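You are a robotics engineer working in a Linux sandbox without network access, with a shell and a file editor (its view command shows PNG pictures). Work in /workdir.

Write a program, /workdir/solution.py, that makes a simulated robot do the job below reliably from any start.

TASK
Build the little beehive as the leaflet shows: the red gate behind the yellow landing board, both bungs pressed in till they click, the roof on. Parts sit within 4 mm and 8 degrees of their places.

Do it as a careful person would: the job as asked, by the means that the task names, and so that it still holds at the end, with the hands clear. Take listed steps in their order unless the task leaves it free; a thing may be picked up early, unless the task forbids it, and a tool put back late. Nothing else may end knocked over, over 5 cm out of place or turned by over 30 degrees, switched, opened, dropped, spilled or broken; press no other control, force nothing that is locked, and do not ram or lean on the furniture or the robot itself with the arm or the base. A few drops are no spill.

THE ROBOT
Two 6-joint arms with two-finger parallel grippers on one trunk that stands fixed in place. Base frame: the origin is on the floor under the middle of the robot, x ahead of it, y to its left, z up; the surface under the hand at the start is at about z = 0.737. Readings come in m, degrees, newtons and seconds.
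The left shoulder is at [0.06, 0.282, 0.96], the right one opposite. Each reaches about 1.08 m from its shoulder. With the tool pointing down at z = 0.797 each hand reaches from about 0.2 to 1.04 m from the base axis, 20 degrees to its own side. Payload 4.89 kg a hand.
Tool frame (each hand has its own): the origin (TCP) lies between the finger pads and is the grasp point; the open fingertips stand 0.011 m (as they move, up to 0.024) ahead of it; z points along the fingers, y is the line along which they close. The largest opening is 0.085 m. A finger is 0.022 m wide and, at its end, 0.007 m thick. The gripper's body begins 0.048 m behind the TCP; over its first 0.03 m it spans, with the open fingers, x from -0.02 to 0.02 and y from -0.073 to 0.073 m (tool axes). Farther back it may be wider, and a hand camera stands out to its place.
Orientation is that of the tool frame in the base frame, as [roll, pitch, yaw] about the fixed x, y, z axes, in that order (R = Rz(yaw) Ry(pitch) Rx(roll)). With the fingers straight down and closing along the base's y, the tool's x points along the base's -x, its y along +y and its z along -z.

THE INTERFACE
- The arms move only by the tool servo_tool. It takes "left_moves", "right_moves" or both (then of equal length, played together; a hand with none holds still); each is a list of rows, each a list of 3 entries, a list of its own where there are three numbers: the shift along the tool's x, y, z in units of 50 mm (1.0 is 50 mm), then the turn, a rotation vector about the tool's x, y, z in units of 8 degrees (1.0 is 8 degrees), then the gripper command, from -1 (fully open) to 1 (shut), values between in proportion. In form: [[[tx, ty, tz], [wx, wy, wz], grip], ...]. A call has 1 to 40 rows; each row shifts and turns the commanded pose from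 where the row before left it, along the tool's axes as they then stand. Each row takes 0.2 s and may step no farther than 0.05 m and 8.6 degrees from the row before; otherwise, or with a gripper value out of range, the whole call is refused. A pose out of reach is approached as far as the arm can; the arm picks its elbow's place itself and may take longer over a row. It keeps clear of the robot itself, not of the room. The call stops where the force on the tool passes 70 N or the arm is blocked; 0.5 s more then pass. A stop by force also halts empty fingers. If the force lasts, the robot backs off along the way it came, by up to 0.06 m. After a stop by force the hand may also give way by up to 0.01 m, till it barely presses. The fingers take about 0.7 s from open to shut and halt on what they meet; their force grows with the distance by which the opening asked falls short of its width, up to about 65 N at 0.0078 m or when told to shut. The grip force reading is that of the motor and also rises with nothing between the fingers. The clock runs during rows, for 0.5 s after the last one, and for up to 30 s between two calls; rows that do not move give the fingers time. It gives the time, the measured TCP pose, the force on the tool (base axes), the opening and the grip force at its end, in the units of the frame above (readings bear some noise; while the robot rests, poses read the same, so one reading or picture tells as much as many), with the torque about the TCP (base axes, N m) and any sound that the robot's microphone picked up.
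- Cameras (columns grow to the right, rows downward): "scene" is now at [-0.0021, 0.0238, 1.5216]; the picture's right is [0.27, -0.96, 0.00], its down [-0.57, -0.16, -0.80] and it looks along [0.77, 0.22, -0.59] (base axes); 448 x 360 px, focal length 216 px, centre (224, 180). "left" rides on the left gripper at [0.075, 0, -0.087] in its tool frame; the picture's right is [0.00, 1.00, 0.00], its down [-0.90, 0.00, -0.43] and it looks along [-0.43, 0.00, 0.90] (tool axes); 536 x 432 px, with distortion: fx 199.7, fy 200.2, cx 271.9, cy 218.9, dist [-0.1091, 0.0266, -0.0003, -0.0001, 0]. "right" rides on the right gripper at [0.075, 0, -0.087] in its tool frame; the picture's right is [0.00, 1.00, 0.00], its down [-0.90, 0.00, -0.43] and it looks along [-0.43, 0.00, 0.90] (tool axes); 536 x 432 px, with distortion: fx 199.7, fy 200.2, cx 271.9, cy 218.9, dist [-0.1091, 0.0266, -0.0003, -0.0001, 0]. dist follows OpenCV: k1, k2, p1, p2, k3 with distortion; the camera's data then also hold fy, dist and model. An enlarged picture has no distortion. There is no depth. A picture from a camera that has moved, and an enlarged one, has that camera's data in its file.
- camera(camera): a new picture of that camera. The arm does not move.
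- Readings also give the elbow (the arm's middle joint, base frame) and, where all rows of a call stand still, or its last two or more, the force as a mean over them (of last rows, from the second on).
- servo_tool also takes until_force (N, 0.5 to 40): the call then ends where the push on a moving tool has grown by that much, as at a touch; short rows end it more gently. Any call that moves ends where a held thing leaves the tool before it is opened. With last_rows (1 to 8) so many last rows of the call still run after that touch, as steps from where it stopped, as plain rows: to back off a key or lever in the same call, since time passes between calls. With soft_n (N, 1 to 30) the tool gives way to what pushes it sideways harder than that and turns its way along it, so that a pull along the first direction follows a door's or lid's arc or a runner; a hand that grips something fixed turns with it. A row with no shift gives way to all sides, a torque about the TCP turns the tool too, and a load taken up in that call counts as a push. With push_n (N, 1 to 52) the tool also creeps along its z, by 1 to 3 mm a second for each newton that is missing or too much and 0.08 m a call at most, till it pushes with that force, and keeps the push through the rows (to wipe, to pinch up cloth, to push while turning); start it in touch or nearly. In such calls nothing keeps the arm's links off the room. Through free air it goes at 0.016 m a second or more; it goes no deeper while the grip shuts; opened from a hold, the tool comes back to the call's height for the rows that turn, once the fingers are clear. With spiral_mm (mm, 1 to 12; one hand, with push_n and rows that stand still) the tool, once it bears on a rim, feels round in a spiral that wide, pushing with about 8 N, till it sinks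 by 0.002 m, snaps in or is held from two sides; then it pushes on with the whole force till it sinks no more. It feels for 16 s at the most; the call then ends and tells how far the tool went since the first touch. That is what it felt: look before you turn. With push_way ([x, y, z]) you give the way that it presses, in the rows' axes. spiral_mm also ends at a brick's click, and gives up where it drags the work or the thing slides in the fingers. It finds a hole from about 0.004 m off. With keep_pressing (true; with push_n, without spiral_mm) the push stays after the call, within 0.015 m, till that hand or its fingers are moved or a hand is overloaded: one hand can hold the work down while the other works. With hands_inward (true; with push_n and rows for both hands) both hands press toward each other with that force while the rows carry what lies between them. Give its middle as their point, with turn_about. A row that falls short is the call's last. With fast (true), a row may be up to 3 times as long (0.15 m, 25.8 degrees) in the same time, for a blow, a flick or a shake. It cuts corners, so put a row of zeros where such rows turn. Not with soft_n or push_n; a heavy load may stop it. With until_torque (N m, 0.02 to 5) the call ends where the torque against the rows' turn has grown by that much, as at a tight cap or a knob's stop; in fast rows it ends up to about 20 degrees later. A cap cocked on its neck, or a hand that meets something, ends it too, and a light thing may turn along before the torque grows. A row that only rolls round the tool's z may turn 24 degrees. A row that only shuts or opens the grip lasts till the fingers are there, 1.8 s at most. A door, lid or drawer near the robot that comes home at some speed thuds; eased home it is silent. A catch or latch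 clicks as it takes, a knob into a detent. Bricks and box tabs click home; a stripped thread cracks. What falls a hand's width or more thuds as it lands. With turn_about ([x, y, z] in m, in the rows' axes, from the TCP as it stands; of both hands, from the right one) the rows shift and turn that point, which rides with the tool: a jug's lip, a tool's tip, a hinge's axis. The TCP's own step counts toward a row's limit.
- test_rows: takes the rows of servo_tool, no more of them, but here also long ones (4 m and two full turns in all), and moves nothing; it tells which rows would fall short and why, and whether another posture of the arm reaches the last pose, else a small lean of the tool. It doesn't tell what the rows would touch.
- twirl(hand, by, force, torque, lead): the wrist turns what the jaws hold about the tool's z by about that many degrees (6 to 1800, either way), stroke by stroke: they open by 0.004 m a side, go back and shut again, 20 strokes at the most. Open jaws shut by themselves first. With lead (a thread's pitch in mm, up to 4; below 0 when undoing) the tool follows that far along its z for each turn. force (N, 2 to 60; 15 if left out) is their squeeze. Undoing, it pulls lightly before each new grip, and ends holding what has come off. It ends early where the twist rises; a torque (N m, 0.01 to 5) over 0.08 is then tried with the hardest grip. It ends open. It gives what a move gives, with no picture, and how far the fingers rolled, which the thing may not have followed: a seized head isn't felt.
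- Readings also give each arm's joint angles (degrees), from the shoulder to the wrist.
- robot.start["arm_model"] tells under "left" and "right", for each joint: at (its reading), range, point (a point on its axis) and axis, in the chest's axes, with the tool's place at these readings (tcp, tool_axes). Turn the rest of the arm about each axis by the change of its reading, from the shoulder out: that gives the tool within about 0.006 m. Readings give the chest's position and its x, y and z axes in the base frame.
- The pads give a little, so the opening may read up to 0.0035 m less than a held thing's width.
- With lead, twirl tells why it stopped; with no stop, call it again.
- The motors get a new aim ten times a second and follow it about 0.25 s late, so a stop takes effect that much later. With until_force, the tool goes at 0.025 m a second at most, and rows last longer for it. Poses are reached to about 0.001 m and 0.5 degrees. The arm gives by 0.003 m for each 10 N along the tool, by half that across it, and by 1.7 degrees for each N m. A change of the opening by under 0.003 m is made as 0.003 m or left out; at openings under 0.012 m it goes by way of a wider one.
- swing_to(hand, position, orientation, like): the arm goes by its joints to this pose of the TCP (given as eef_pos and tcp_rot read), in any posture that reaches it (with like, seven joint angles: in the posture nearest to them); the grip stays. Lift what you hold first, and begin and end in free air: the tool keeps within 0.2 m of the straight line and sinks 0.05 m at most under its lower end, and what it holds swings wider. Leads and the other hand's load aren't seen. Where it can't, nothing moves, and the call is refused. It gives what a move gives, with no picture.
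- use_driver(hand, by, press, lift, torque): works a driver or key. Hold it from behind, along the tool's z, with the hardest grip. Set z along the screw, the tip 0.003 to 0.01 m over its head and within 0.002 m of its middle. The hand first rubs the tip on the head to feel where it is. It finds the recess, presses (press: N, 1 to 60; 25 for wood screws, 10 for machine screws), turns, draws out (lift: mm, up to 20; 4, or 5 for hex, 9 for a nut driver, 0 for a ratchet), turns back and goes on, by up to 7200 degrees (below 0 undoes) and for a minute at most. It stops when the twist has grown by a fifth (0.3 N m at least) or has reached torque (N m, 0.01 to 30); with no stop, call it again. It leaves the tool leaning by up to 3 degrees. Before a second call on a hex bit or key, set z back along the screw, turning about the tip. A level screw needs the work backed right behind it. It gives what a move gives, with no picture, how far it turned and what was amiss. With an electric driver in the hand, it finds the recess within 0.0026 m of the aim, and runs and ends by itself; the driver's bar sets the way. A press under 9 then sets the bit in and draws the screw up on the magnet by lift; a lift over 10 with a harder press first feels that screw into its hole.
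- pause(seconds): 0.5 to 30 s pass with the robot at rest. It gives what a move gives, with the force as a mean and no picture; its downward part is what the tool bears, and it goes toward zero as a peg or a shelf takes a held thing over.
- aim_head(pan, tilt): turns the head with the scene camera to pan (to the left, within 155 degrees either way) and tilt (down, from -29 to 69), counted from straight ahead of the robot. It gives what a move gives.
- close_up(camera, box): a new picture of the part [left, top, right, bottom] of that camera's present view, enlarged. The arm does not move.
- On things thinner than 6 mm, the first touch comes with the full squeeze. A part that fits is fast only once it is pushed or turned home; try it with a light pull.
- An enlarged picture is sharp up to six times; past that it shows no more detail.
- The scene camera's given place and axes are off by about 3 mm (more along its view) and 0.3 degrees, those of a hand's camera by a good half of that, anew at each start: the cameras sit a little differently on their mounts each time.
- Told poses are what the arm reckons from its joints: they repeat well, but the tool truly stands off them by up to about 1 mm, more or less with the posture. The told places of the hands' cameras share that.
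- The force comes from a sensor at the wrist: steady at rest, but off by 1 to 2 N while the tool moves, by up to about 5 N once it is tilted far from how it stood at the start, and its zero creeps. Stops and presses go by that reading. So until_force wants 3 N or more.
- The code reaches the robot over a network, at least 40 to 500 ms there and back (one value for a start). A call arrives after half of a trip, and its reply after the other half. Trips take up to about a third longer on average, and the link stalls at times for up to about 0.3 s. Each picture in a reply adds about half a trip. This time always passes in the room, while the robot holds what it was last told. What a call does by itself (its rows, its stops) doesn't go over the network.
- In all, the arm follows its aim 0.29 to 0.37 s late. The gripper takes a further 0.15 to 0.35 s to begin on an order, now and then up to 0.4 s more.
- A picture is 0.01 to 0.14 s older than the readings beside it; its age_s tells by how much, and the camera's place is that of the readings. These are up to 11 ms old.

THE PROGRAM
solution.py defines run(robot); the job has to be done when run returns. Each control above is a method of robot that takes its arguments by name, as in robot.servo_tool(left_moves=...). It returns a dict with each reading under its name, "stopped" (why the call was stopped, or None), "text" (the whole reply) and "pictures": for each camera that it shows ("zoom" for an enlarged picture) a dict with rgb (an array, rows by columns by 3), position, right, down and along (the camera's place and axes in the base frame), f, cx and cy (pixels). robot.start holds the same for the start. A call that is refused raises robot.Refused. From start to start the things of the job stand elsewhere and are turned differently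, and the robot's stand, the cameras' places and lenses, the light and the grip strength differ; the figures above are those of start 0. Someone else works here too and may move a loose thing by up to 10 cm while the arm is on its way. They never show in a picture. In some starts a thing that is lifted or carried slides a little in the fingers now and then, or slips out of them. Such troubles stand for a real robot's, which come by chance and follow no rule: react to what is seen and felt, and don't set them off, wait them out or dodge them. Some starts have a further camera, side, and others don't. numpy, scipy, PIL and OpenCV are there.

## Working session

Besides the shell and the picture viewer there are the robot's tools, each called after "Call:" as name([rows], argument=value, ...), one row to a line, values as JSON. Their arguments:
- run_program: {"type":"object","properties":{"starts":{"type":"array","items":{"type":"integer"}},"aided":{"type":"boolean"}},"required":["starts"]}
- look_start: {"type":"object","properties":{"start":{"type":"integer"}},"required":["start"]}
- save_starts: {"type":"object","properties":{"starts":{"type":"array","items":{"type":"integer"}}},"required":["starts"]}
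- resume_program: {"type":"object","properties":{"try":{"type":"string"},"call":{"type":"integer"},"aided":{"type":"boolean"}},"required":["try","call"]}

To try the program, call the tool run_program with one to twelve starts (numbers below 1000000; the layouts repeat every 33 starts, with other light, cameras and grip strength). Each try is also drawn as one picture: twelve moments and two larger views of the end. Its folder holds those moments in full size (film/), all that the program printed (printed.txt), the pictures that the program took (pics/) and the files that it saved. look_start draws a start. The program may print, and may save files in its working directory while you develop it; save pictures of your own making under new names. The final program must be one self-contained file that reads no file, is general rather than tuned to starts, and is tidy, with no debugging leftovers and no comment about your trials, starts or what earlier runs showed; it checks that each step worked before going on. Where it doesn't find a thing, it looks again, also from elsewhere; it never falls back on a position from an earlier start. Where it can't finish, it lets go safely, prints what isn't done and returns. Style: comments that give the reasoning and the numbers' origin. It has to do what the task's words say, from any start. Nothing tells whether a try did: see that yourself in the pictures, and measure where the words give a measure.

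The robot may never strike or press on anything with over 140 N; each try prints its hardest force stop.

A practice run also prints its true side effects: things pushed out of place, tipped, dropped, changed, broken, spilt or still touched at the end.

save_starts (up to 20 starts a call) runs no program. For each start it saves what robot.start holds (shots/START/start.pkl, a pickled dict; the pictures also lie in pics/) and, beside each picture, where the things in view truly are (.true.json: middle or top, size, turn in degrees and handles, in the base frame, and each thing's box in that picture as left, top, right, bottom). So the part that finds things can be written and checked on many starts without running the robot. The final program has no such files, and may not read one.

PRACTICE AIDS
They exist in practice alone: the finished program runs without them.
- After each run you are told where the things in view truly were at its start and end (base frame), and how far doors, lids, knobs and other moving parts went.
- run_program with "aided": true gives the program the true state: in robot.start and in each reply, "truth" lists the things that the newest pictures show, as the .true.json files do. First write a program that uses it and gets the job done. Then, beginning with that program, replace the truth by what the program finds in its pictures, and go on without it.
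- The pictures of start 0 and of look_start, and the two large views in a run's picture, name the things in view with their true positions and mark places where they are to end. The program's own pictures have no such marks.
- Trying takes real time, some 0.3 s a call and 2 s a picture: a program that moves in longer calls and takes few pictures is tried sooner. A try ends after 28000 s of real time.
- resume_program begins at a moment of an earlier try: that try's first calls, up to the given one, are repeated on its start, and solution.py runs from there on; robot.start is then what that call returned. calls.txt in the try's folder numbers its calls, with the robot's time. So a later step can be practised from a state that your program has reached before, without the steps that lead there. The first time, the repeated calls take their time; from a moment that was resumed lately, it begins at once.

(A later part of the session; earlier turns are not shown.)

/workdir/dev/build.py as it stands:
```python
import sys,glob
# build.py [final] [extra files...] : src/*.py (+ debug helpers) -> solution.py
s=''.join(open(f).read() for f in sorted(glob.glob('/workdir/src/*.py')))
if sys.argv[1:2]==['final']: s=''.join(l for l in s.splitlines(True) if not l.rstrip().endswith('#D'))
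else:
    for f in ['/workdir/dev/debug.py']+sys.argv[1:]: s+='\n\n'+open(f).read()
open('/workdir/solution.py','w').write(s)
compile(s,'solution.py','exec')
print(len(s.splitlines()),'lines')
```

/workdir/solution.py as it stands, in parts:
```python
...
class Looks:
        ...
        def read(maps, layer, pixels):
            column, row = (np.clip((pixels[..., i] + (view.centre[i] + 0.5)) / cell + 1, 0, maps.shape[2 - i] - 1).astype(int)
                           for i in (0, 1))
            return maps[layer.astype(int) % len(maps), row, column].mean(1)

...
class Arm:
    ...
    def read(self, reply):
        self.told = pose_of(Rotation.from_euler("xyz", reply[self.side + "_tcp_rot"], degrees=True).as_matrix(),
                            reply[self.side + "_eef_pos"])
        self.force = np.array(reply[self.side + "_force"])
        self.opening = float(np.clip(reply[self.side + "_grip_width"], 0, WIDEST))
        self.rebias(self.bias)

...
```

```bash
cd /workdir && cat src/80_planner.py
```

```text
# ----------------------------------------------------------------------------
# Planning: ways through the air, grasps, and hand-overs
# ----------------------------------------------------------------------------

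STAND_OFF = 50 * MM  # a grasp is looked at and approached from this far back
LET_GO = 3 * MM  # between the frames the fingers have room to open only this much
PASSING = 3.0  # the cost of a hand-over; a grasp that leans by 45 degrees costs 1
DROP_COST = 0.15 / MM  # the cost of letting a part slide the last of the way by itself

# grasp: the tool's pose in the part's frame; skew: the turn of the tool in it that the part follows once it is lifted
Grip = collections.namedtuple("Grip", "arm grasp width skew", defaults=[np.eye(4)])


class Planner:
    def __init__(self, body, room):
        self.body, self.room, self.rng = body, room, room.rng
        self.setbacks = 0  # at the present step: the more there were, the more freely other grasps are tried

    # --- ways ---

    def gaps(self, arm, poses):
        """For each tool pose, the room that the arm and its load have."""
        other = self.body.other(arm)
        blocks = blocks_of(self.room.obstacles([arm.held]) + [other.hand()] + other.limbs())
        gaps = arm.linkage.gaps(poses, max(arm.opening, arm.asked), blocks)
        return np.minimum(gaps, shape_gaps(arm.held.shape, poses @ arm.hold, blocks)) if arm.held else gaps

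    def way(self, arm, target):
        """Tool poses, one for each row, on a free way to the target; None if none is found."""
        linkage = arm.linkage
        first, last = linkage.stances(np.array([arm.pose, target]))
        longest = max(linkage.LONGEST, np.hypot(*first[1:3]), np.hypot(*last[1:3]))

        def raised(stance, by):
            stance = stance + [0, 0, by, 0, 0, 0]
            stance[1] = min(stance[1], np.sqrt(max(longest ** 2 - stance[2] ** 2, 0.04)))
            return stance

        lifts = sorted(itertools.product((0, 0.04, 0.1, 0.2), repeat=2), key=sum)
        options = [[raised(first, a), raised(last, b)] for a, b in lifts]
        for _ in range(40):
            via = (first + last) / 2 + self.rng.normal([0, -0.08, 0.1, 0, 0, 0], [0.3, 0.1, 0.1, 0.3, 0.3, 0.5])
            if linkage.allows(via):
                options.append([raised(first, self.rng.uniform(0, 0.1)), via, raised(last, self.rng.uniform(0, 0.1))])
        best, best_room = None, 6 * MM
        for vias in options:
            stances, runs, angles = self._sample(linkage, [first, *vias, last])
            poses = linkage.poses(stances)
            gaps = self.gaps(arm, poses)
            # Near its ends a way may be as tight as they are, if it leads away from there.
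            gone = np.r_[0, np.cumsum(runs + np.radians(angles) * 0.1)]
            excused = gaps >= np.minimum(gaps[0] + 0.25 * gone, gaps[-1] + 0.25 * (gone[-1] - gone)) - 3 * MM
            room = np.where(excused, FAR, gaps).min()
            margins = self.room.table.margins(poses[:, :3, 3])
            if arm.held and margins.min() < min(margins[0], margins[-1], 0.1) - 20 * MM:
                room = min(room, 15 * MM)  # a second choice: what slipped there would fall off the table
            if room > best_room:
                # The arm rounds corners by a third of a row's length, so rows are short where room is.
                strides = np.clip(np.minimum(gaps[1:], gaps[:-1]), 10 * MM, 42 * MM)
                rows = np.r_[0, np.cumsum(np.maximum(runs, angles / 7.5 * 42 * MM) / strides + 1e-9)]
                times = np.linspace(0, rows[-1], int(np.ceil(rows[-1])) + 1)[1:]
                best = linkage.poses(np.stack([np.interp(times, rows, column) for column in stances.T], 1))
                best_room = room
            if best_room > 25 * MM:
                break
        return best

    @staticmethod
    def _sample(linkage, corners):
        """Stances about 15 mm or 5 degrees apart along the corners, with the metres and degrees between them."""
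        stances = [corners[0]]
        for a, b in zip(corners, corners[1:]):
            count = int(np.ceil(np.linalg.norm((b - a) / [0.02, 0.015, 0.015, 0.06, 0.06, 0.09])))
            stances += list(np.linspace(a, b, count + 1)[1:])
        stances = np.array(stances + [corners[-1]])
        poses = linkage.poses(stances)
        steps = inverse(poses[:-1]) @ poses[1:]
        return stances, np.linalg.norm(steps[:, :3, 3], axis=1), np.degrees(Rotation.from_matrix(steps[:, :3, :3]).magnitude())

    def viewpoints(self, arm, point, distance, slopes=(60, 45, 75, 30), rolls=(0,)):
        """Free tool poses from which the hand's camera sees a point past its fingers, the best first."""
        toward = point - arm.linkage.base
        ahead = np.degrees(np.arctan2(toward[1], toward[0]))
        poses = np.array([shift(*point) @ turn("z", ahead + aside) @ turn("y", 90 + slope) @ turn("z", roll)
                          @ shift(*-arm.camera.mount[:3, 3] - UP * distance * farther) for farther, roll, slope, aside
                          in itertools.product((1, 1.3, 1.7), rolls, slopes, (0, -30, 30, -60, 60))])
        poses = poses[arm.linkage.reaches(poses, 10 * MM)]
        return poses[self.gaps(arm, poses) > 40 * MM] if len(poses) else poses

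    def lookouts(self, arms, part):
        """(arm, tool pose) from which a hand sees a fair share of a part in the hive; those that need no move first."""
        options = [(arm, arm.pose) for arm in arms if np.linalg.norm(arm.pose[:3, 3] - part.middle) < 0.2]
        options += [(arm, pose) for arm in arms
                    for pose in self.viewpoints(arm, part.middle, 0.22, (60, 45, 75, 90), (0, 130, -130))[:60]]
        points = apply(part.pose, self.rng.permutation(part.shape.points)[:80])
        walls = [(thing.shape, inverse(thing.pose)) for thing in self.room.group(self.room.floor, [part])]
        shares = []
        for arm, pose in options:
            eye = (pose @ arm.camera.mount)[:3, 3]
            shares.append(1 - np.any([shape.hides(apply(back, eye), apply(back, points)) for shape, back in walls], 0).mean())
        note('lookouts', np.array(shares[:1]), round(max(shares, default=0), 2))  #D
        return [option for option, share in zip(options, shares) if share > 0.4 * max(shares)]

    def side_views(self, arm, point, lowest):
        """Viewpoints that face the other hand's load and leave that hand its way down to the lowest pose."""
        holder, poses = self.body.other(arm), self.viewpoints(arm, point, 0.28, slopes=(30, 45))
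        way = [thing for pose in line(holder.pose, lowest, 40 * MM) for thing in [holder.hand(pose), *holder.limbs(pose)]]
        poses = poses[arm.linkage.gaps(poses, arm.opening, blocks_of(way)) > 40 * MM] if len(poses) else poses
        return sorted(poses, key=lambda pose: -round(abs(pose[:3, 2] @ holder.pose[:3, 1]), 2))

    # --- grasps ---

    def openings(self, part, grasps, widths, things):
        """For each grasp: the opening that leaves the fingers most room on their way in, and that room."""
        poses = part.pose @ grasps
        around, with_part = blocks_of(things), blocks_of([part, *things])
        openings, rooms = np.zeros(len(poses)), np.zeros(len(poses))
        for width in np.unique(widths):
            rows = np.flatnonzero(widths == width)
            rows = rows[shape_gaps(hand_shape(round(width / MM)), poses[rows], around, MM) > 0.5 * MM]
            for extra in (24, 14, 8, 5, 3):
                rows = rows[rooms[rows] < (extra / 2 - 0.3) * MM]
                opening = min(width + extra * MM, WIDEST)
                gaps = np.min([shape_gaps(hand_shape(round(opening / MM)), poses[rows] @ shift(z=-back), with_part, 7 * MM)
                               for back in (0, STAND_OFF / 3, STAND_OFF)], axis=0)
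                better = gaps > rooms[rows] + 0.3 * MM
                openings[rows[better]], rooms[rows[better]] = opening, gaps[better]
        return openings, rooms

    def lift_for(self, part):
        """The straight move that takes a part clear of what it stands in or lies among."""
        if not part.fallen:
            around = [t.corners[:, 2].max() for t in self.room.group(part.carrier, [part])] if part.carrier else [0]
            return shift(z=max(max(around) - part.corners[:, 2].min(), 10 * MM) + 15 * MM)
        blocks, options = blocks_of(self.room.obstacles([part])), []
        for slant, bearing in [(0, 0), *itertools.product((15, 30, 50), range(0, 360, 30))]:
            way = (turn("z", bearing) @ turn("y", slant))[:3, 2]
            moves = np.array([shift(*way * length * MM) for length in range(5, 200, 5)])
            gaps = shape_gaps(part.shape, moves @ part.pose, blocks, 20 * MM)
            clear = min(np.flatnonzero(gaps < 15 * MM).max(initial=3) + 1, len(moves) - 1)
            scraping = np.maximum(-gaps, 0).sum() / MM
            options.append((scraping + 0.3 * clear + 0.2 * slant + self.rng.uniform(0, 2 * self.setbacks), moves[clear]))
        return min(options, key=lambda option: option[0])[1]

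    def pickups(self, part, grasps, widths):
        """For each arm, the cost of each grasp for taking the part where it is."""
        things, poses = self.room.obstacles([part]), part.pose @ grasps
        stops = np.array([poses, poses @ shift(z=-STAND_OFF), self.lift_for(part) @ poses])
        costs = {arm: self._reach_costs(arm, stops, blocks_of(things)) for arm in self.body.arms}
        rows = np.isfinite(list(costs.values())).any(0)
        rooms = np.zeros(len(poses))
        rooms[rows] = self.openings(part, grasps[rows], widths[rows], things)[1]
        return {arm: np.where(rooms > MM, cost + 1.5 * ramp(rooms, 5 * MM, MM), np.inf) for arm, cost in costs.items()}

    def handiest(self, part, lean=0):
        """The grips that can take a part where it is, the best first. With a lean, the pads meet it that far askew."""
        kind, slope = part.kind, abs(np.sin(np.radians(lean)))
        pivot = shift(z=tip_reach(kind.widths[0]) - 7 * MM)  # the middle of the 14 mm that the pads cover of a handle
        skew = pivot @ turn("x", lean) @ inverse(pivot)
        grasps, widths = kind.grasps @ shift(z=-10 * MM * slope) @ skew, kind.widths + 12 * MM * slope
        options = [(cost, Grip(arm, grasp, width, skew)) for arm, costs in self.pickups(part, grasps, widths).items()
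                   for cost, grasp, width in zip(costs + kind.costs, grasps, widths) if np.isfinite(cost)]
        return [grip for _, grip in sorted(options, key=lambda option: option[0])]

    def stretch(self, part):
        """Grips for a part whose handle lies just out of reach: leaning across it gains 5 mm for each degree."""
        if part.carrier or part.kind.passable:
            return []
        return [grip for lean in (5, 10, 15, 20) for side in SIGNS for grip in self.handiest(part, side * lean)]

    @staticmethod
    def _reach_costs(arm, stops, blocks, spare=4 * MM):
        """For each column of tool poses: infinite if the arm cannot take them all, and more near its limits."""
        linkage = arm.linkage
        stances = linkage.stances(stops)
        costs = np.where(linkage.allows(stances, spare).all(0), 0.6 * ~linkage.allows(stances, 15 * MM).all(0), np.inf)
        rows = np.flatnonzero(np.isfinite(costs))
        costs[rows[linkage.link_gaps(stops[0, rows], blocks) < 5 * MM]] = np.inf
        return costs

    @staticmethod
    def drops(kind, poses, widths, blocks):
        """For each tool pose at a seat: how far above it the fingers have room to let go (infinite if that is too far)."""
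        drops = np.full(len(poses), np.inf)
        for width in np.unique(widths):
            rows, hand = np.flatnonzero(widths == width), hand_shape(round((width + LET_GO) / MM))
            for drop in np.arange(kind.slide, 0, -1.5 * MM):
                rows = rows[shape_gaps(hand, shift(z=drop) @ poses[rows], blocks, MM) > 0.3 * MM]
                drops[rows] = drop
        return drops

    def landings(self, part, grasps, widths, arms, spare=4 * MM):
        """For each arm and grasp: (the cost of putting the part in so, the part's turn, its drop)."""
        kind, blocks = part.kind, blocks_of(self.room.obstacles([part]))
        costs, drops = [], []
        sideways = np.abs(grasps[:, 2, 1]) < 0.2  # a finger under the part would lift it out again
        for angle in kind.turns:
            poses = part.seat() @ turn("z", angle) @ grasps
            stops = np.array([poses, part.seat() @ kind.hover @ turn("z", angle) @ grasps])
            reach = np.array([self._reach_costs(arm, stops, blocks, spare) for arm in arms])
            rows = np.isfinite(reach).any(0) & sideways
            drops.append(np.full(len(poses), np.inf))
            drops[-1][rows] = self.drops(kind, poses[rows], widths[rows], blocks)
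            costs.append(reach + DROP_COST * drops[-1] + kind.blindness(grasps))
        best = np.argmin(costs, axis=0)
        return {arm: (np.min(costs, axis=0)[i], np.take(kind.turns, best[i]), np.array(drops)[best[i], np.arange(len(grasps))])
                for i, arm in enumerate(arms)}

    def landing(self, arm):
        """(turn, drop) with which the arm can put in what it holds as it holds it, or None."""
        cost, angle, drop = self.landings(arm.held, inverse(arm.hold)[None], np.array([arm.width]), [arm], -4 * MM)[arm]
        return (angle[0], drop[0]) if np.isfinite(cost[0]) else None

    def pressing(self, part, near):
        """The arm and tool pose with which shut fingertips stand most nearly upright on the middle of a part's top."""
        top = apply(part.pose, (*part.shape.middle[:2], part.shape.high[2]))
        blocks = blocks_of(self.room.obstacles([part]))
        for lean, arm in itertools.product(range(0, 61, 5), (near, self.body.other(near))):
            # Leaning pads touch with a corner, 8 mm from their middle.
            poses = np.array([shift(*top) @ turn("z", yaw) @ turn("y", 180 - side * lean)
                              @ shift(-side * np.sign(lean) * 8 * MM, 0, -tip_reach(0))
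                              for yaw in range(0, 360, 15) for side in SIGNS])
            poses = poses[arm.linkage.reaches(poses, 6 * MM) & arm.linkage.reaches(shift(z=HOVER) @ poses)]
            poses = poses[arm.linkage.gaps(poses, 0, blocks) > -MM] if len(poses) else poses
            if len(poses):
                return arm, min(poses, key=lambda pose: apart(arm.pose, pose)[1])
        raise Setback(f"no arm can press on the {part.name}")

    def resting_places(self, arm, reserved):
        """Tool poses that set the held part upright in its rack, or on the table close by, clear of reserved things."""
        part, room = arm.held, self.room
        spots = room.table.scatter(3000, self.rng) - UP * part.shape.low[2]
        spots = sorted(spots[room.table.margins(spots) > part.shape.radius + 30 * MM], key=lambda p: np.linalg.norm(p - part.middle))
        poses = np.array([shift(*spot) @ turn("z", heading(part.pose)) for spot in spots])
        poses = poses[shape_gaps(part.shape, poses, blocks_of([*room.known([part]), *reserved])) > 35 * MM]
        if part.store in room.known():
            poses = np.concatenate([[part.store.pose @ part.stored @ turn("z", a) for a in part.kind.turns], poses])
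        poses = poses @ inverse(arm.hold)
        poses = poses[arm.linkage.reaches(poses, 5 * MM)]
        return poses[arm.linkage.gaps(poses, arm.width, blocks_of(room.obstacles([part]))) > 0] if len(poses) else poses

    # --- the hive's place ---

    def _seatings(self):
        """All ways to put in every part: (tool poses in the hive's frame, low and high; each arm's costs; first rows)."""
        built, stops, costs = [Thing("floor", self.room.floor.shape, place())], [], []
        for name, home, _ in STEPS:
            part = self.room.named(name)[0]
            kind = part.kind
            own = kind.costs + self.drops(kind, home @ kind.grasps, kind.widths, blocks_of(built)) * DROP_COST
            rows = np.isfinite(own)
            poses = np.concatenate([home @ turn("z", angle) @ kind.grasps[rows] for angle in kind.turns])
            takes = [arm.linkage.reaches(part.pose @ kind.grasps[rows]) for arm in self.body.arms]
            stops.append([poses, kind.hover @ poses])
            costs.append(np.tile(own[rows] - own.min() + np.where(takes, 0, 1.0 if kind.passable else np.inf), len(kind.turns)))
            built.append(Thing(name, kind.shape, home))
        return np.concatenate(stops, 1), np.hstack(costs), np.cumsum([0] + [c.shape[1] for c in costs[:-1]])

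    def hive_move(self):
        """How to slide the bare floor to where the arms can fill it, or None to leave it.

        Returns the grip, the floor's poses on the way, and the bungs that have to be cleared off that way.
        """
        room, floor = self.room, self.room.floor
        stops, costs, firsts = self._seatings()

        def strain(pose, spare):
            """How much more than its best grasp the worst step costs."""
            fits = [arm.linkage.reaches(pose @ stops, spare).all(0) for arm in self.body.arms]
            return np.minimum.reduceat(np.where(fits, costs, np.inf).min(0), firsts).max()

        best, least = None, strain(floor.pose, 6 * MM)
        moves = np.array(list(itertools.product(range(-150, 31, 10), range(-120, 121, 20), range(-54, 55, 9))))
        far, angle = np.hypot(moves[:, 0], moves[:, 1]), np.abs(moves[:, 2])
        # It is moved only where that is needed, and by under 5 cm and 30 degrees where that will do.
        prices = 1.5 + far / 100 + angle / 90 + 1.5 * ((far > 45) | (angle > 27))
        bungs = [bung for bung in room.named("bung") if bung in room.known() and self.handiest(bung)]
        around = blocks_of(room.known([floor, *bungs]))
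        least_gap = min(shape_gaps(floor.shape, floor.pose[None], around)[0] - 2 * MM, 8 * MM)
        grips = self.handiest(floor)
        for price, (x, y, yaw) in sorted(zip(prices, moves.tolist())):
            if price >= least:
                break
            way = line(floor.pose, place(x, y) @ floor.pose @ turn("z", yaw), 10 * MM, 4)
            gaps = shape_gaps(floor.shape, way, around)
            if gaps.min() > least_gap:
                cleared = [bung for bung in bungs if shape_gaps(floor.shape, way, blocks_of([bung])).min() < 12 * MM]
                total = price + 0.5 * len(cleared) + ramp(gaps[-1], 50 * MM, 10 * MM) + strain(way[-1], 14 * MM)
                grip = self._towing_grip(way, grips) if total < least else None
                if grip:
                    best, least = (grip, way, cleared), total
                    note('hive move', x, y, yaw, round(total, 2), len(cleared), gaps[-1], grip.arm.side, describe(grip.grasp))  #D
        return best

    def _towing_grip(self, way, grips):
        blocks = blocks_of(self.room.obstacles([self.room.floor]))
        for grip in grips:
            poses = np.concatenate([way @ grip.grasp, [way[-1] @ grip.grasp @ shift(z=-STAND_OFF)]])
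            linkage = grip.arm.linkage
            if linkage.reaches(poses, 10 * MM).all() and linkage.gaps(poses, grip.width + 24 * MM, blocks).min() > 8 * MM:
                return grip
        return None

    # --- hand-overs ---

    def route(self, part):
        """The cheapest series of up to three grips, on alternate arms, that takes the part to its seat."""
        kind, arms = part.kind, self.body.arms
        options = list(zip(kind.grasps, kind.widths, kind.costs))
        if part.carrier in arms:  # the present hold is one more grasp, and the only one to begin with
            options.append((inverse(part.carrier.hold), part.carrier.width, 0))
        elif part.fallen or self.setbacks > 2:
            options += makeshift_grasps(part, blocks_of(self.room.obstacles([part])), self.rng)
        grasps, widths, costs = map(np.array, zip(*options))
        costs += self.rng.uniform(0, 0.5 * max(self.setbacks - 1, 0), len(costs))
        lands = {arm: found[0] for arm, found in self.landings(part, grasps, widths, arms).items()}
        if part.carrier in arms:
            takes = {arm: np.full(len(costs), np.inf) for arm in arms}
            takes[part.carrier][-1], lands[part.carrier][-1] = 0, np.inf
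        else:
            takes = self.pickups(part, grasps, widths)
        least = [(lands[arm] + costs)[:len(kind.costs)].min() for arm in arms]
        queue = []  # (least total cost, unfinished, cost so far, ((arm, grasp), ...))

        def offer(cost, chain):
            side, index = chain[-1]
            onward = min(least[1 - side], PASSING + least[side] if len(chain) == 1 else np.inf)
            for unfinished, total in enumerate((cost + lands[arms[side]][index], cost + PASSING + onward)):
                if np.isfinite(total) and len(chain) + unfinished <= 3:
                    heapq.heappush(queue, (total, unfinished, cost, chain))

        for side, index in np.argwhere(np.isfinite([takes[arm] for arm in arms])):
            offer(takes[arms[side]][index] + costs[index], ((side, index),))
        done = set()
        for _ in range(3000):
            if not queue:
                break
            _, unfinished, cost, chain = heapq.heappop(queue)
            grips = [Grip(arms[side], grasps[index], widths[index]) for side, index in chain]
            if (unfinished and chain[-1] in done) or (len(chain) > 1 and self.meeting(part, *grips[-2:]) is None):
                continue
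            if not unfinished:
                note('route', part.name, round(cost, 2), [(g.arm.side, describe(g.grasp)) for g in grips])  #D
                return grips
            done.add(chain[-1])
            rooms = self._room_between_hands(grips[-1], kind)
            for index in np.flatnonzero(rooms > 7 * MM):
                offer(cost + PASSING + costs[index] + ramp(rooms[index], 15 * MM, 7 * MM), chain + ((1 - chain[-1][0], index),))
        return None

    @staticmethod
    def taking_opening(width):
        return min(width + 18 * MM, WIDEST)

    def _room_between_hands(self, grip, kind):
        """For each of the kind's grasps, the gap between that hand and the one that holds the part."""
        blocks = blocks_of([Thing("hand", hand_shape(round(opening / MM)), grip.grasp @ shift(z=-back))
                            for opening, back in ((grip.width, 0), (self.taking_opening(grip.width), 0),
                                                  (self.taking_opening(grip.width), STAND_OFF))])
        rooms = np.full(len(kind.grasps), 15 * MM)
        for width in np.unique(kind.widths):
            wide = self.taking_opening(width)
            # Shut, the pads are guided by the part, so they need 4 mm less.
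            for opening, back, bonus in ((wide, 0, 0), (wide, STAND_OFF, 0), (width, 0, 4 * MM)):
                rows = (kind.widths == width) & (rooms > 7 * MM)
                gaps = shape_gaps(hand_shape(round(opening / MM)), kind.grasps[rows] @ shift(z=-back), blocks, 15 * MM)
                rooms[rows] = np.minimum(rooms[rows], gaps + bonus)
        return rooms

    def meeting(self, part, giver, taker):
        """A pose of the part in which both arms can hold it, each from its own side; None if there is none."""
        left, right = (apply(grip.grasp, (0, 0, -Linkage.TOOL)) for grip in sorted((giver, taker), key=lambda g: -g.arm.outward))
        across = unit(left - right)
        upward = (left + right) / 2 - part.shape.middle + 0.01 * UP
        upward = unit(upward - across * (upward @ across))
        facing = pose_of(np.array([np.cross(across, upward), across, upward]), 0) @ shift(*-part.shape.middle)
        # It is best well over the table, where a part that slips is not lost.
        spots = np.array([(x, 0.05, self.room.table.height + 0.28) for x in np.arange(0.6, 0.8, 0.01)])
        spots = spots[[np.minimum(self.room.table.margins(spots), 0.16).argmax(), 0]]
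        poses = np.array([shift(*spot) @ MEETING_TURNS @ facing for spot in spots])
        reached = np.all([grip.arm.linkage.reaches(poses @ grip.grasp @ shift(z=-back), 15 * MM)
                          for grip in (giver, taker) for back in (0, STAND_OFF)], axis=0)
        things = self.room.obstacles([part])
        for pose in poses[reached & (reached.cumsum(1) <= 10)]:
            tool = pose @ giver.grasp
            giving = [Thing("hand", hand_shape(round(giver.width / MM)), tool)] + giver.arm.limbs(tool)
            taking = np.array([pose @ taker.grasp, pose @ taker.grasp @ shift(z=-STAND_OFF)])
            if (taker.arm.linkage.link_gaps(taking, blocks_of(giving)).min() > 25 * MM
                    and taker.arm.linkage.gaps(taking, taker.width, blocks_of(things + giving[1:])).min() > 25 * MM
                    and giver.arm.linkage.gaps(tool[None], giver.width, blocks_of(things))[0] > 25 * MM
                    and shape_gaps(part.shape, pose[None], blocks_of(things))[0] > 25 * MM):
                return pose
        return None


# Ways to turn the two hands and the part at a hand-over: the plainest come first.
MEETING_TURNS = np.array([turn("z", yaw) @ turn("x", roll) @ turn("y", pitch) for yaw, roll, pitch in sorted(
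    itertools.product((0, -25, 25), (0, -25, 25), (0, -25, -50, -80, 25)), key=np.linalg.norm)])
```

```bash
cd /workdir && cat src/90_job.py; cat dev/debug.py
```

```text
# ----------------------------------------------------------------------------
# The job
# ----------------------------------------------------------------------------

ATTEMPTS = 8  # at each step


class Job:
    def __init__(self, robot):
        self.body = Body(robot)
        self.room = Room(self.body)
        self.planner = Planner(self.body, self.room)
        self.done = 0  # steps of the leaflet

    def build(self):
        self.get_ready()
        self.persist(self.survey)
        for step in STEPS:
            note('=====', self.done, step[0])  #D
            self.persist(self.put_in, self.room.assign(*step))
            self.done += 1

    def persist(self, action, *arguments):
        """Do something; after a setback, look at the table anew and try again."""
        for attempt in range(ATTEMPTS):
            self.planner.setbacks = attempt
            try:
                if attempt:
                    self.look_round()
                return action(*arguments)
            except Setback as why:
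                print("Setback:", why)
                note('SETBACK', why)  #D
                if why.lost:
                    self.room.lose(why.lost)
        raise Setback(f"{ATTEMPTS} attempts failed")

    def withdraw(self):
        """Set down whatever is still held, and take the hands away."""
        for arm in sorted(self.body.arms, key=lambda arm: arm.held is not None):
            try:
                if arm.held:
                    self.put_down(arm)
                self.park(arm)
            except Setback as why:
                print("Setback:", why)

    # --- moving about ---

    def travel(self, arm, target):
        poses = self.planner.way(arm, target)
        if poses is None:  # hemmed in: feel the way up first
            arm.glide(shift(z=40 * MM) @ arm.pose @ shift(z=-20 * MM), until_force=8)
            poses = self.planner.way(arm, target)
        if poses is None:
            raise Setback(f"the {arm.side} arm has no free way")
        stopped = arm.follow(poses, rest=1)
        if stopped or apart(arm.pose, target)[0] > 8 * MM:
            raise Setback(f"the {arm.side} arm fell short ({stopped})")

    def park(self, arm):
        if apart(arm.pose, arm.parking)[0] > 20 * MM:
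            self.travel(arm, arm.parking)

    def go_to_any(self, arm, poses):
        """Go to the first of these poses to which there is a way. Returns whether there was one."""
        for pose in poses[:3]:
            if self.planner.way(arm, pose) is not None:
                self.travel(arm, pose)
                return True
        return False

    def free_arms(self, point):
        """The arms that hold nothing, the one whose hand is nearest to a point first."""
        return sorted((arm for arm in self.body.arms if not arm.held), key=lambda arm: np.linalg.norm(arm.pose[:3, 3] - point))

    # --- finding the things ---

    def get_ready(self):
        for arm in self.body.arms:
            arm.asked = 60 * MM  # at this opening the camera sees the pads best
            arm.follow(line(arm.pose, arm.parking, 40 * MM), rest=3)
            arm.calibrate_camera(self.room.rng)
        overview = self.room.overview()
        self.room.table = Table(overview, 0.74)  # the height told for the top, good to a centimetre or so
        self.room.find_missing([overview])

    def survey(self):
        """Find the table's true height and the head camera's true pose, and with them where everything is."""
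        room = self.room
        left, right = self.body.arms
        marks = [(left, room.named("crown board")[0]), (left, room.floor), (right, room.wall_rack)]
        sightings = []
        for arm, base, far in [(arm, base, self.body.head.look(base.corners)) for arm, base in marks if base in room.known()]:
            self.park(self.body.other(arm))
            if self.go_to_any(arm, self.planner.viewpoints(arm, base.middle, 0.3)):
                near = arm.camera.look(base.corners)
                if room.measure_height(base, near):
                    sightings.append((base, near, far))
        if len(sightings) < max(3 - self.planner.setbacks, 1):
            raise Setback("the hands do not see the kit where the head saw it")
        room.calibrate_head(*map(list, zip(*sightings)))
        for arm in self.body.arms:
            self.park(arm)
        room.unseen, room.leads = set(room.everything), []
        room.table = Table(room.overview(), room.table.height)
        self.look_round()

    def look_round(self):
        """Find what is missing. Only then check the rest, since what has fallen may hide it."""
        for arm in self.body.arms:
            if not arm.held:
                self.park(arm)
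        overview, rest = self.room.overview(), self.room.known()
        self.search_table(overview)
        self.room.check(rest, overview)
        if self.room.unseen & set(rest):
            self.search_table(overview)

    def search_table(self, overview):
        """Search in the head's view, and with a hand's camera for what that does not settle."""
        room = self.room
        room.find_missing([overview])
        spots = [point[:2] for thing, point in room.leads if thing in room.unseen]
        spots += itertools.product((0.9, 0.65), (0.1, 0.35, -0.15, 0.6, -0.4))  # all that the arms can reach
        while room.unseen and spots:
            self.look_over(np.r_[spots[0], room.table.height + 0.04])
            spots = [spot for spot in spots if np.linalg.norm(np.subtract(spot, spots[0])) > 0.08]
        room.leads = [lead for lead in room.leads if lead[0] in room.unseen]

    def look_over(self, point):
        """Search around a point in three views: the head's, a hand's from above, and a hand's from some side."""
        room = self.room
        around = point + 0.2 * np.array([(1, 0, 0), (-1, 0, 0), (0, 1, 0), (0, -1, 0), (0, 0, 0.7)])
        views = [self.body.head.look(around, tiles=2)]
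        arm = min(self.free_arms(point), key=lambda arm: abs(arm.linkage.base[1] - point[1]))
        for poses in (self.planner.viewpoints(arm, point, 0.36, (85, 70, 55)),
                      self.room.rng.permutation(self.planner.viewpoints(arm, point, 0.33, (45, 65), (0, 130, -130))[:20])):
            if self.go_to_any(arm, poses):
                views.append(arm.camera.look(around, tiles=2))
                if room.known():
                    align_view(views[-1], room.known(), [], 1.5, room.rng)
        room.find_missing(views, point)
        self.park(arm)

    def inspect(self, part):
        """Study a part in the hive, and tell how it is off its seat."""
        for arm, pose in self.planner.lookouts(self.free_arms(part.middle), part)[:6]:
            if pose is not arm.pose:
                self.park(self.body.other(arm))
            if pose is arm.pose or self.go_to_any(arm, [pose]):
                self.room.study([arm], part, self.room.floor, np.vstack([part.corners, part.surroundings()]))
                note('seated', six(step_between(part.home, inverse(self.room.floor.pose) @ part.pose, apply(part.home, part.shape.middle))))  #D
                return part.misfit()
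        raise Setback(f"no hand gets a look at the {part.name}")

    # --- one part ---

    def put_in(self, part):
        room, arms = self.room, self.body.arms
        for thing in (room.floor, part):
            if thing in room.unseen:
                raise Setback(f"the {thing.name} has not been found")
        for arm in arms:
            if arm.held not in (None, part):
                self.put_down(arm)
        if part.carrier is room.floor and self.secure(part):
            return
        if room.group(room.floor) == [room.floor]:
            self.place_hive()
        while part.carrier not in arms or self.planner.landing(part.carrier) is None:
            grips = self.planner.route(part) or self.planner.stretch(part)
            if not grips:
                if part.carrier in arms:
                    self.put_down(part.carrier)
                raise part.trouble("cannot be brought to its place")
            if part.carrier in arms:
                self.hand_over(part, *grips[:2])
            else:
                self.pick(part, grips[0])
        self.lower(part.carrier)
        if not self.secure(part):
            raise Setback(f"the {part.name} does not sit right")

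    def place_hive(self):
        """Slide the floor nearer by one of its posts, if the arms could not fill it where it stands."""
        move = self.planner.hive_move()
        if move:
            (grip, way, cleared), floor = move, self.room.floor
            target = way[-1]
            for arm in self.body.arms:
                if arm.held:
                    self.put_down(arm)
            for bung in cleared:
                grips = self.planner.handiest(bung)
                if not grips:
                    raise Setback("a bung in the hive floor's way cannot be taken")
                self.pick(bung, grips[0])
                self.put_down(bung.carrier, [Thing("way", floor.shape, pose) for pose in way])
            opening = self.grasp(floor, grip)
            hold = inverse(grip.arm.pose) @ floor.pose
            stopped = grip.arm.follow(line(floor.pose, target, 5 * MM, 2) @ inverse(hold), rest=1, until_force=25)
            floor.pose = grip.arm.pose @ hold
            grip.arm.set_fingers(opening)
            grip.arm.glide(grip.arm.pose @ shift(z=-STAND_OFF))
            self.room.study([grip.arm], floor, None, floor.corners)
            if stopped or apart(floor.pose, target)[0] > 6 * MM or apart(floor.pose, target)[1] > 4:
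                raise Setback("the hive floor did not follow")

    def grasp(self, part, grip):
        """Look at a part from just over a grasp, and shut the fingers on it. Returns the opening that fits round it."""
        arm, room = grip.arm, self.room

        def opening():
            found = self.planner.openings(part, grip.grasp[None], np.array([grip.width]), room.obstacles([part]))
            if found[1][0] < 0.5 * MM or not arm.linkage.reaches(part.pose @ grip.grasp, -4 * MM):
                raise Setback(f"the {part.name} cannot be taken as planned")
            return found[0][0]

        self.park(self.body.other(arm))
        arm.asked = opening()
        self.travel(arm, part.pose @ grip.grasp @ shift(z=-STAND_OFF))
        room.study([arm], part, part.carrier, part.corners)
        if abs(opening() - arm.asked) > 2.9 * MM:
            arm.set_fingers(opening())
        opened = arm.asked
        self.close_on(part, grip)
        return opened

    def close_on(self, part, grip):
        """From the stand-off, put the fingers round the part and shut them."""
        arm, target = grip.arm, part.pose @ grip.grasp
        start, opening = target @ shift(z=-STAND_OFF), arm.asked
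        near = target @ shift(z=-32 * MM)  # no grasp is as deep as this
        arm.glide(near, until_force=6)
        arm.settle(near, (0, 0, 50 * MM))
        arm.glide(arm.pose @ shift(z=32 * MM), until_force=5)
        if apart(arm.pose, target)[0] < 3 * MM:
            arm.set_fingers(0)
            if -3.5 * MM < arm.opening - grip.width < 2 * MM:
                return
            arm.set_fingers(opening)
        arm.glide(start)
        raise part.trouble("was missed by the fingers")

    def pick(self, part, grip):
        arm = grip.arm
        self.grasp(part, grip)
        lift, carrier, start = self.planner.lift_for(part), part.carrier, arm.pose
        arm.take(part, grip.grasp)
        if arm.glide(lift @ start, until_force=12) and arm.glide(lift @ start, until_force=12):
            arm.glide(start, until_force=12)
            self.let_go(arm, carrier, part.pose)
            raise part.trouble("caught on something")
        arm.take(part, grip.grasp @ inverse(grip.skew))

    def hand_over(self, part, giving, taking):
        giver, taker = giving.arm, taking.arm
        meeting = self.planner.meeting(part, giving, taking)
        self.park(taker)
        self.travel(giver, meeting @ giving.grasp)
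        taker.asked = self.planner.taking_opening(taking.width)
        self.travel(taker, part.pose @ taking.grasp @ shift(z=-STAND_OFF))
        self.room.study([taker, giver], part, None, part.corners)
        self.close_on(part, taking)
        giver.held = None
        taker.take(part, taking.grasp)
        giver.set_fingers(self.planner.taking_opening(giving.width))
        giver.glide(giver.pose @ shift(z=-STAND_OFF))
        self.park(giver)

    def lower(self, arm):
        """Bring the held part over its seat, line it up by eye, let it down its guides, and let go."""
        part, kind, eyes = arm.held, arm.held.kind, [arm]
        angle, drop = self.planner.landing(arm)
        entry = kind.travel + 5 * MM

        def tool(height):
            return shift(z=height) @ part.seat() @ turn("z", angle) @ inverse(arm.hold)

        def height():
            return arm.pose[2, 3] - tool(0)[2, 3]

        def look():
            self.room.study(eyes, part, self.room.floor, np.vstack([part.corners, part.surroundings()]))

        def call_witness():
            """A hand's own camera sees a flat part edge on; the other hand's sees how it has swung between the pads."""
            other = self.body.other(arm)
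            if other not in eyes and self.go_to_any(other, self.planner.side_views(other, part.surroundings().mean(0), tool(0))):
                eyes.append(other)

        hold = arm.hold
        self.travel(arm, part.seat() @ kind.hover @ turn("z", angle) @ inverse(arm.hold))
        if self.planner.setbacks:
            call_witness()
        look()
        if np.abs(apply(arm.hold, kind.shape.corners) - apply(hold, kind.shape.corners)).max() > 3.5 * MM:
            call_witness()
            look()
        arm.follow([*line(arm.pose, tool(kind.travel + 18 * MM), 10 * MM), tool(entry)], rest=1, until_force=5)
        # Once inside its guides, a part that keeps rubbing may be pushed harder.
        for forces in ((5, 5), (5, 5), (5, 10), (5, 10, 15)):
            look()
            arm.settle(tool(entry), apply(arm.hold, UP * kind.shape.low[2]))
            note('off at entry', six(step_between(shift(z=entry), inverse(part.seat() @ turn("z", angle)) @ part.pose, UP * (kind.shape.low[2] + entry))))  #D
            for force in forces:
                heights = [height()]
                while heights[-1] > drop:  # 7 mm a second where it may meet an edge: the stop then comes within 8 N
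                    careful = any(-3 * MM < heights[-1] - narrow < 7 * MM for narrow in (*kind.narrows, 0))
                    heights.append(max(drop, heights[-1] - (1.4 if careful else 5) * MM))
                arm.follow([shift(z=h - heights[0]) @ arm.pose for h in heights[1:]], until_force=force)
                note('lowered to', round(height() / MM, 1), 'drop', drop / MM)  #D
                if height() < (kind.travel + MM if kind.tight else drop + 2.5 * MM):
                    part.fallen = False
                    self.let_go(arm, self.room.floor, part.seat())
                    return
                if height() > kind.travel - 2.5 * MM:
                    break
            arm.glide(shift(z=entry - height()) @ arm.pose, 8 * MM)
            call_witness()
        arm.glide(shift(z=HOVER) @ arm.pose)
        raise Setback(f"the {part.name} does not go in")

    def let_go(self, arm, carrier, pose):
        part, arm.held = arm.held, None
        part.carrier, part.pose = carrier, pose
        arm.set_fingers(arm.width + LET_GO)
        arm.glide(shift(z=45 * MM) @ arm.pose, 8 * MM)

    def put_down(self, arm, reserved=()):
        part = arm.held
        for target in self.planner.resting_places(arm, reserved)[:6]:
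            over = shift(z=part.shape.high[2] - part.shape.low[2] + 10 * MM) @ target
            if arm.linkage.reaches(over) and self.planner.way(arm, over) is not None:
                self.travel(arm, over)
                break
        arm.glide(shift(z=self.room.table.height - part.corners[:, 2].min() - 3 * MM) @ arm.pose, 3 * MM, until_force=5)
        self.let_go(arm, None, part.pose)

    def secure(self, part):
        """Look at a part that has been put in, and press it home if need be. Returns whether it sits right."""
        aside, proud, angle = self.inspect(part)
        if part.kind.tight and aside < 4 * MM:
            clicked = self.press(part, (12, 22, 32, 42, 52))  # push fits take up to 45 N
            aside, proud, angle = self.inspect(part)
            return aside < 3 * MM and proud < (2 if clicked else 0.7) * MM
        if proud > 2.5 * MM and aside < 3 * MM and angle < 8:
            self.press(part, (10,))
            aside, proud, angle = self.inspect(part)
        sits = aside < 3.5 * MM and proud < 3 * MM and angle < 5  # inside the 4 mm and 8 degrees asked for
        if sits and part.hangs:  # its notches fix a hanging part better than the little that shows of it
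            part.pose = part.seat()
        return sits

    def press(self, part, forces):
        """Press on a part with shut fingertips, harder and harder till it clicks. Returns whether it did."""
        arm, target = self.planner.pressing(part, self.free_arms(part.middle)[0])
        self.park(self.body.other(arm))
        arm.asked, clicks = 0, self.body.clicks
        self.travel(arm, shift(z=20 * MM) @ target)
        arm.set_fingers(0)
        idle = arm.force
        arm.glide(shift(z=-3 * MM) @ target, 2 * MM, until_force=4)
        too_high = arm.pose[2, 3] - target[2, 3] > 4 * MM
        for force in () if too_high else forces:
            # Under load the arm bends askew and would tip a bung over; it gives about 0.25 mm for each newton.
            ease = np.clip(np.rint(0.25 * (arm.force - idle)[:2]), -2, 2) * MM
            arm.follow([shift(*ease) @ arm.pose], rest=6, push_n=force, push_way=(-UP @ arm.told[:3, :3]).tolist())
            if self.body.clicks > clicks:
                break
        for _ in range(2):  # the first move mostly unbends the arm
            arm.glide(shift(z=HOVER) @ target)
        if too_high:
            part.fallen = True
            raise Setback(f"the {part.name} feels higher than it looks", part)
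        return self.body.clicks > clicks


def run(robot):
    job = Job(robot)
    try:
        job.build()
    except Setback as why:
        print(f"Stopped: {why}. Not done:", ", ".join(step[0] for step in STEPS[job.done:]))
    else:
        print("The hive is built.")
    job.withdraw()
import time as _time, pickle as _pickle
np.set_printoptions(precision=2,suppress=True,linewidth=200)
_LOG=[None,0,0,_time.process_time(),0.0]
def note(*a):
    if _LOG[0] is None:_LOG[0]=open('log.txt','w')
    print(f'[{_LOG[4]:.0f}|{_time.process_time()-_LOG[3]:.0f}]',*a,file=_LOG[0]);_LOG[0].flush()
def six(s): return '('+' '.join(f'{v*1000:.1f}' for v in s[:3])+' | '+' '.join(f'{v:.2f}' for v in np.degrees(s[3:]))+')'
def describe(G): return 'tcp '+' '.join(f'{v*1000:.0f}' for v in G[:3,3])+' z '+' '.join(f'{v:.1f}' for v in G[:3,2])+' x '+' '.join(f'{v:.0f}' for v in G[:3,0])
def moved(arm,poses,n,options,r):
    _LOG[4]=r['t']
    extra=[l for l in r['text'].split('\n') if l and not l.startswith(('t:','left_','right_','chest','head','stops so','left joints','right joints'))]
    err=six(step_between(poses[-1],arm.pose,arm.pose[:3,3])) if len(poses) else ''
    note('  mv',arm.side[0],n,{k:v for k,v in options.items() if k!='push_way'} or '',(arm.pose[:3,3]*1000).round(1),err,'F',arm.force,'w',round(arm.opening*1000,1),(r['stopped'] or '').replace('the force on the tool changed by as much as was asked','TOUCH')[:150],' / '.join(extra)[:300])
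def _draw(view,things):
    im=np.ascontiguousarray(view.rgb[:,:,::-1].astype(np.uint8))
    for o in outlines(things,[view],()):
        m,tr=o.match(0.0007)
        for p,n,b,t in zip(o.pixels,o.normals,o.border,tr):
            if b:
                d=np.array([n[1],-n[0]])*1.5
                cv2.line(im,tuple(((p-d)*16).astype(int).tolist()),tuple(((p+d)*16).astype(int).tolist()),(0,255,0) if t>0.25 else (255,0,255),1,cv2.LINE_AA,4)
    return im
def snap(name,views,things):
    _LOG[1]+=1
    D=dict(views=[dict(rgb=cv2.imencode('.png',v.rgb.astype(np.uint8))[1],f=v.f,cx=v.centre[0]+.5,cy=v.centre[1]+.5,pose=v.pose,told=v.told,doubt=v.doubt,arms=getattr(v,'arms',None),own=getattr(v,'own',None)) for v in views],
      things=[(t.name,t.pose,getattr(t.carrier,'name',getattr(t.carrier,'side',None)),getattr(t,'before',None)) for t in things])
    _pickle.dump(D,open(f's{_LOG[1]:03d}.pkl','wb'))
    note('snap',_LOG[1],name)
    return _LOG[1]
def studied(room,arms,part,base,views,shares,cov):
    P=part.pose;foot=apply(P,(0,0,part.shape.low[2]))
    J=np.zeros((6,len(cov)))
    def jac(piv):
        A=np.eye(6);r=foot-piv;A[:3,3:]=-np.array([[0,-r[2],r[1]],[r[2],0,-r[0]],[-r[1],r[0],0]]);return A
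    J[:,:6]=jac(part.middle)
    if base:J[:,6:12]=-jac(base.middle)
    R=np.kron(np.eye(2),P[:3,:3].T);sd=np.sqrt(np.diag(R@J@cov@J.T@R.T))
    o=[]
    for a,v in zip(arms,views):
        if a.held is part:o+=['dhold',six(step_between(a.hold,inverse(v.pose@inverse(a.camera.mount))@P,np.zeros(3)))]
    if not o:o=['dpart',six(step_between(part.before,P,part.middle))]
    if base:o+=['dbase',six(step_between(base.before,base.pose,base.middle))]
    snap(' '.join(['study',part.name,str(np.array(shares)),'sd',six(sd),*o,'view',six(step_between(views[0].told,views[0].pose,views[0].eye))]),views,room.known())
```

```bash
cd /workdir && cp -r src tmp/src_020 && python3 dev/build.py final && python3 - <<'E'
import ast,re,collections
s=open('solution.py').read()
t=ast.parse(s)
names=collections.Counter()
for n in ast.walk(t):
    if isinstance(n,ast.Name) and isinstance(n.ctx,ast.Load):names[n.id]+=1
    if isinstance(n,ast.Attribute) and isinstance(n.ctx,ast.Load):names[n.attr]+=1
for n in ast.walk(t):
    if isinstance(n,(ast.FunctionDef,ast.ClassDef)) and not names[n.name] and not n.name.startswith('__'):print('unused def',n.name,n.lineno)
    if isinstance(n,ast.Attribute) and isinstance(n.ctx,ast.Store) and not names[n.attr]:print('unused attr',n.attr,n.lineno)
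    if isinstance(n,ast.Name) and isinstance(n.ctx,ast.Store) and not names[n.id] and n.id!='_':print('unused name',n.id,n.lineno)
for f in ast.walk(t):
    if isinstance(f,ast.FunctionDef):
        loads={n.id for n in ast.walk(f) if isinstance(n,ast.Name) and isinstance(n.ctx,ast.Load)}
        for a in f.args.args:
            if a.arg not in loads and a.arg!='self':print('unused arg',f.name,a.arg)
        for n in ast.walk(f):
            if isinstance(n,ast.Name) and isinstance(n.ctx,ast.Store) and n.id not in loads and n.id!='_':print('unused local',f.name,n.id,n.lineno)
print([ (i+1,len(l)) for i,l in enumerate(s.splitlines()) if len(l)>125])
print(sum(len(l)>120 for l in s.splitlines()))
E
grep -n -E "note\(|snap\(|moved\(|studied\(|open\(|pickle|#D" solution.py; grep -n -i -E "trial|start [0-9]|earlier|run [0-9]" solution.py; python3 -m pyflakes solution.py 2>&1 | head
```

```text
2610 lines
unused def on_level 520
[(314, 127), (324, 127), (875, 126), (922, 128), (1627, 126), (1908, 127), (1930, 126), (2035, 127), (2062, 133), (2084, 128), (2175, 128), (2199, 129), (2300, 127), (2319, 126), (2514, 129)]
42
python3.13: No module named pyflakes
```

```bash
cd /workdir && cat dev/ed.py; awk 'length>120 && !/#D$/ {print FILENAME":"FNR": "$0}' src/*.py | sed 's/^src\///'
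```

```text
class Ed:
    def __init__(s,f): s.f='/workdir/src/'+f+'.py';s.s=open(s.f).read()
    def r(s,a,b,n=None):
        assert a in s.s,('missing',a)
        if n: assert s.s.count(a)==n,('count',s.s.count(a),a)
        s.s=s.s.replace(a,b);open(s.f,'w').write(s.s);return s
    def between(s,a,b,new):
        i=s.s.index(a);j=s.s.index(b,i+1) if b else len(s.s)
        s.s=s.s[:i]+new+s.s[j:];open(s.f,'w').write(s.s);return s
20_parts.py:21:     blocks = [block(both(128), both(75), (0, FLOOR_TOP)), block((GATE_X - 45, GATE_X + 45), (-105, -75), (8, FLOOR_TOP))]
20_parts.py:71:     return Shape([box(*bar, "wood", 0.5) for bar in bars] + [box(*comb, "yellow")], [block(*sizes) for sizes in (*bars, comb)])
20_parts.py:75:     return Shape([box(both(3), both(65.5), (-12, 0), "white", 0.5), box(both(1.5), both(54), (-110, -12), "white", 0.5)],
20_parts.py:81:     solids = [prism(rim + [(-x, -y) for x, y in rim], "z", -8, 0, "green"), box(both(16.9), both(47), (-98.5, -8), "green", 4)]
20_parts.py:91:     return Shape([box(both(128), both(75), (0, CROWN_TOP), "wood"), box(both(35), both(7), (CROWN_TOP, 24), "cedar", 1.5)],
30_vision.py:263:     doubts = np.concatenate([doubt for _, doubt in bodies] + [rig[0].doubt * (1e-3 if fixed_views else 1) for rig in rigs])
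35_search.py:46:             likes = np.linalg.norm(tints[::len(tints) // 200 + 1, None] - tints[::len(tints) // 2000 + 1], axis=2) < 0.04
35_search.py:108:     DIRECTIONS = np.c_[np.sqrt(1 - _heights ** 2) * np.cos(_turns), np.sqrt(1 - _heights ** 2) * np.sin(_turns), _heights]
35_search.py:157:             column, row = (np.clip((pixels[..., i] + (view.centre[i] + 0.5)) / cell + 1, 0, maps.shape[2 - i] - 1).astype(int)
35_search.py:204:     shares = [thing.shape.entries(apply(inverse(thing.pose), eye), apply(inverse(thing.pose), feet)).min(1) for thing in things]
35_search.py:213:         middles = middles[np.argsort(np.linalg.norm(middles - near, axis=1))[:len(middles) // 10]]  # some 18 cm round it
35_search.py:301:     """The other poses in which a board would fill nearly the same space: turned over, and turned round if it is square."""
40_reach.py:98:         T[..., :3, :] = np.stack([x, np.cross(z, x), z, joint + self.aside * side + self.WRIST * link + self.TOOL * z], -1)
40_reach.py:107:                 & (pitch > -1.4) & (pitch < 2.0) & (np.abs(bend) < 1.25) & (np.abs(roll) < np.radians(172) - 10 * spare))
50_grasps.py:32:         grasps += pinch(closing, (0, side * (half - depth), top + part * (bottom - top)), lean, width, 1.5 + lean_cost(lean))
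50_grasps.py:101:     def __init__(self, shape, grasps, travel, narrows=(), turns=(0, 180), passable=True, tight=False, slide=13, before=0):
50_grasps.py:129:         0, (6, -side * 15, 110.4) if lean == 60 else (6, 0, 103.5 + lean / 10), side * lean, 44.6, 1.3 + lean_cost(lean))]
50_grasps.py:150:         "end wall": Kind(end_wall_shape(), edge_grasps(0, 10, 52, 0, 115, wall, range(-36, 37, 9)), POST_TOP - FLOOR_TOP),
60_robot.py:142:         rows = [[(T[:3, 3] / 0.05).tolist(), (Rotation.from_matrix(T[:3, :3]).as_rotvec(degrees=True) / 8).tolist(), grip]
70_room.py:29:         """A setback with this part. One that has fallen may lie otherwise than it seemed, so it is searched for anew."""
70_room.py:68:         kit += [("plain long wall", place(0, 0, 8), self.wall_rack), ("numbered long wall", place(0, -45, 8), self.wall_rack),
70_room.py:138:                 if base is self.stand is gate.carrier and not (found and colour_share([gate], views, self.known()) > 0.6):
70_room.py:168:         """Better the fit of a standing part, if it is rather in its rack or the hive, or lies. Returns (fit, carrier)."""
70_room.py:242:                 raise Setback(f"the {things[0].name} is not where it was", None if things[0].carrier in arms else things[0])
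70_room.py:268:                 results.append((agreement(things, views, known)[0] - 0.01 * width, things[0].pose, [v.pose for v in views]))
80_planner.py:80:         return stances, np.linalg.norm(steps[:, :3, 3], axis=1), np.degrees(Rotation.from_matrix(steps[:, :3, :3]).magnitude())
80_planner.py:102:             shares.append(1 - np.any([shape.hides(apply(back, eye), apply(back, points)) for shape, back in walls], 0).mean())
80_planner.py:109:         way = [thing for pose in line(holder.pose, lowest, 40 * MM) for thing in [holder.hand(pose), *holder.limbs(pose)]]
80_planner.py:126:                 gaps = np.min([shape_gaps(hand_shape(round(opening / MM)), poses[rows] @ shift(z=-back), with_part, 7 * MM)
80_planner.py:144:             options.append((scraping + 0.3 * clear + 0.2 * slant + self.rng.uniform(0, 2 * self.setbacks), moves[clear]))
80_planner.py:185:         """For each tool pose at a seat: how far above it the fingers have room to let go (infinite if that is too far)."""
80_planner.py:208:         return {arm: (np.min(costs, axis=0)[i], np.take(kind.turns, best[i]), np.array(drops)[best[i], np.arange(len(grasps))])
80_planner.py:235:         spots = sorted(spots[room.table.margins(spots) > part.shape.radius + 30 * MM], key=lambda p: np.linalg.norm(p - part.middle))
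80_planner.py:247:         """All ways to put in every part: (tool poses in the hive's frame, low and high; each arm's costs; first rows)."""
80_planner.py:257:             costs.append(np.tile(own[rows] - own.min() + np.where(takes, 0, 1.0 if kind.passable else np.inf), len(kind.turns)))
80_planner.py:302:             if linkage.reaches(poses, 10 * MM).all() and linkage.gaps(poses, grip.width + 24 * MM, blocks).min() > 8 * MM:
80_planner.py:350:                 offer(cost + PASSING + costs[index] + ramp(rooms[index], 15 * MM, 7 * MM), chain + ((1 - chain[-1][0], index),))
80_planner.py:374:         left, right = (apply(grip.grasp, (0, 0, -Linkage.TOOL)) for grip in sorted((giver, taker), key=lambda g: -g.arm.outward))
90_job.py:77:         return sorted((arm for arm in self.body.arms if not arm.held), key=lambda arm: np.linalg.norm(arm.pose[:3, 3] - point))
90_job.py:96:         for arm, base, far in [(arm, base, self.body.head.look(base.corners)) for arm, base in marks if base in room.known()]:
90_job.py:140:                       self.room.rng.permutation(self.planner.viewpoints(arm, point, 0.33, (45, 65), (0, 130, -130))[:20])):
90_job.py:292:             if other not in eyes and self.go_to_any(other, self.planner.side_views(other, part.surroundings().mean(0), tool(0))):
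```

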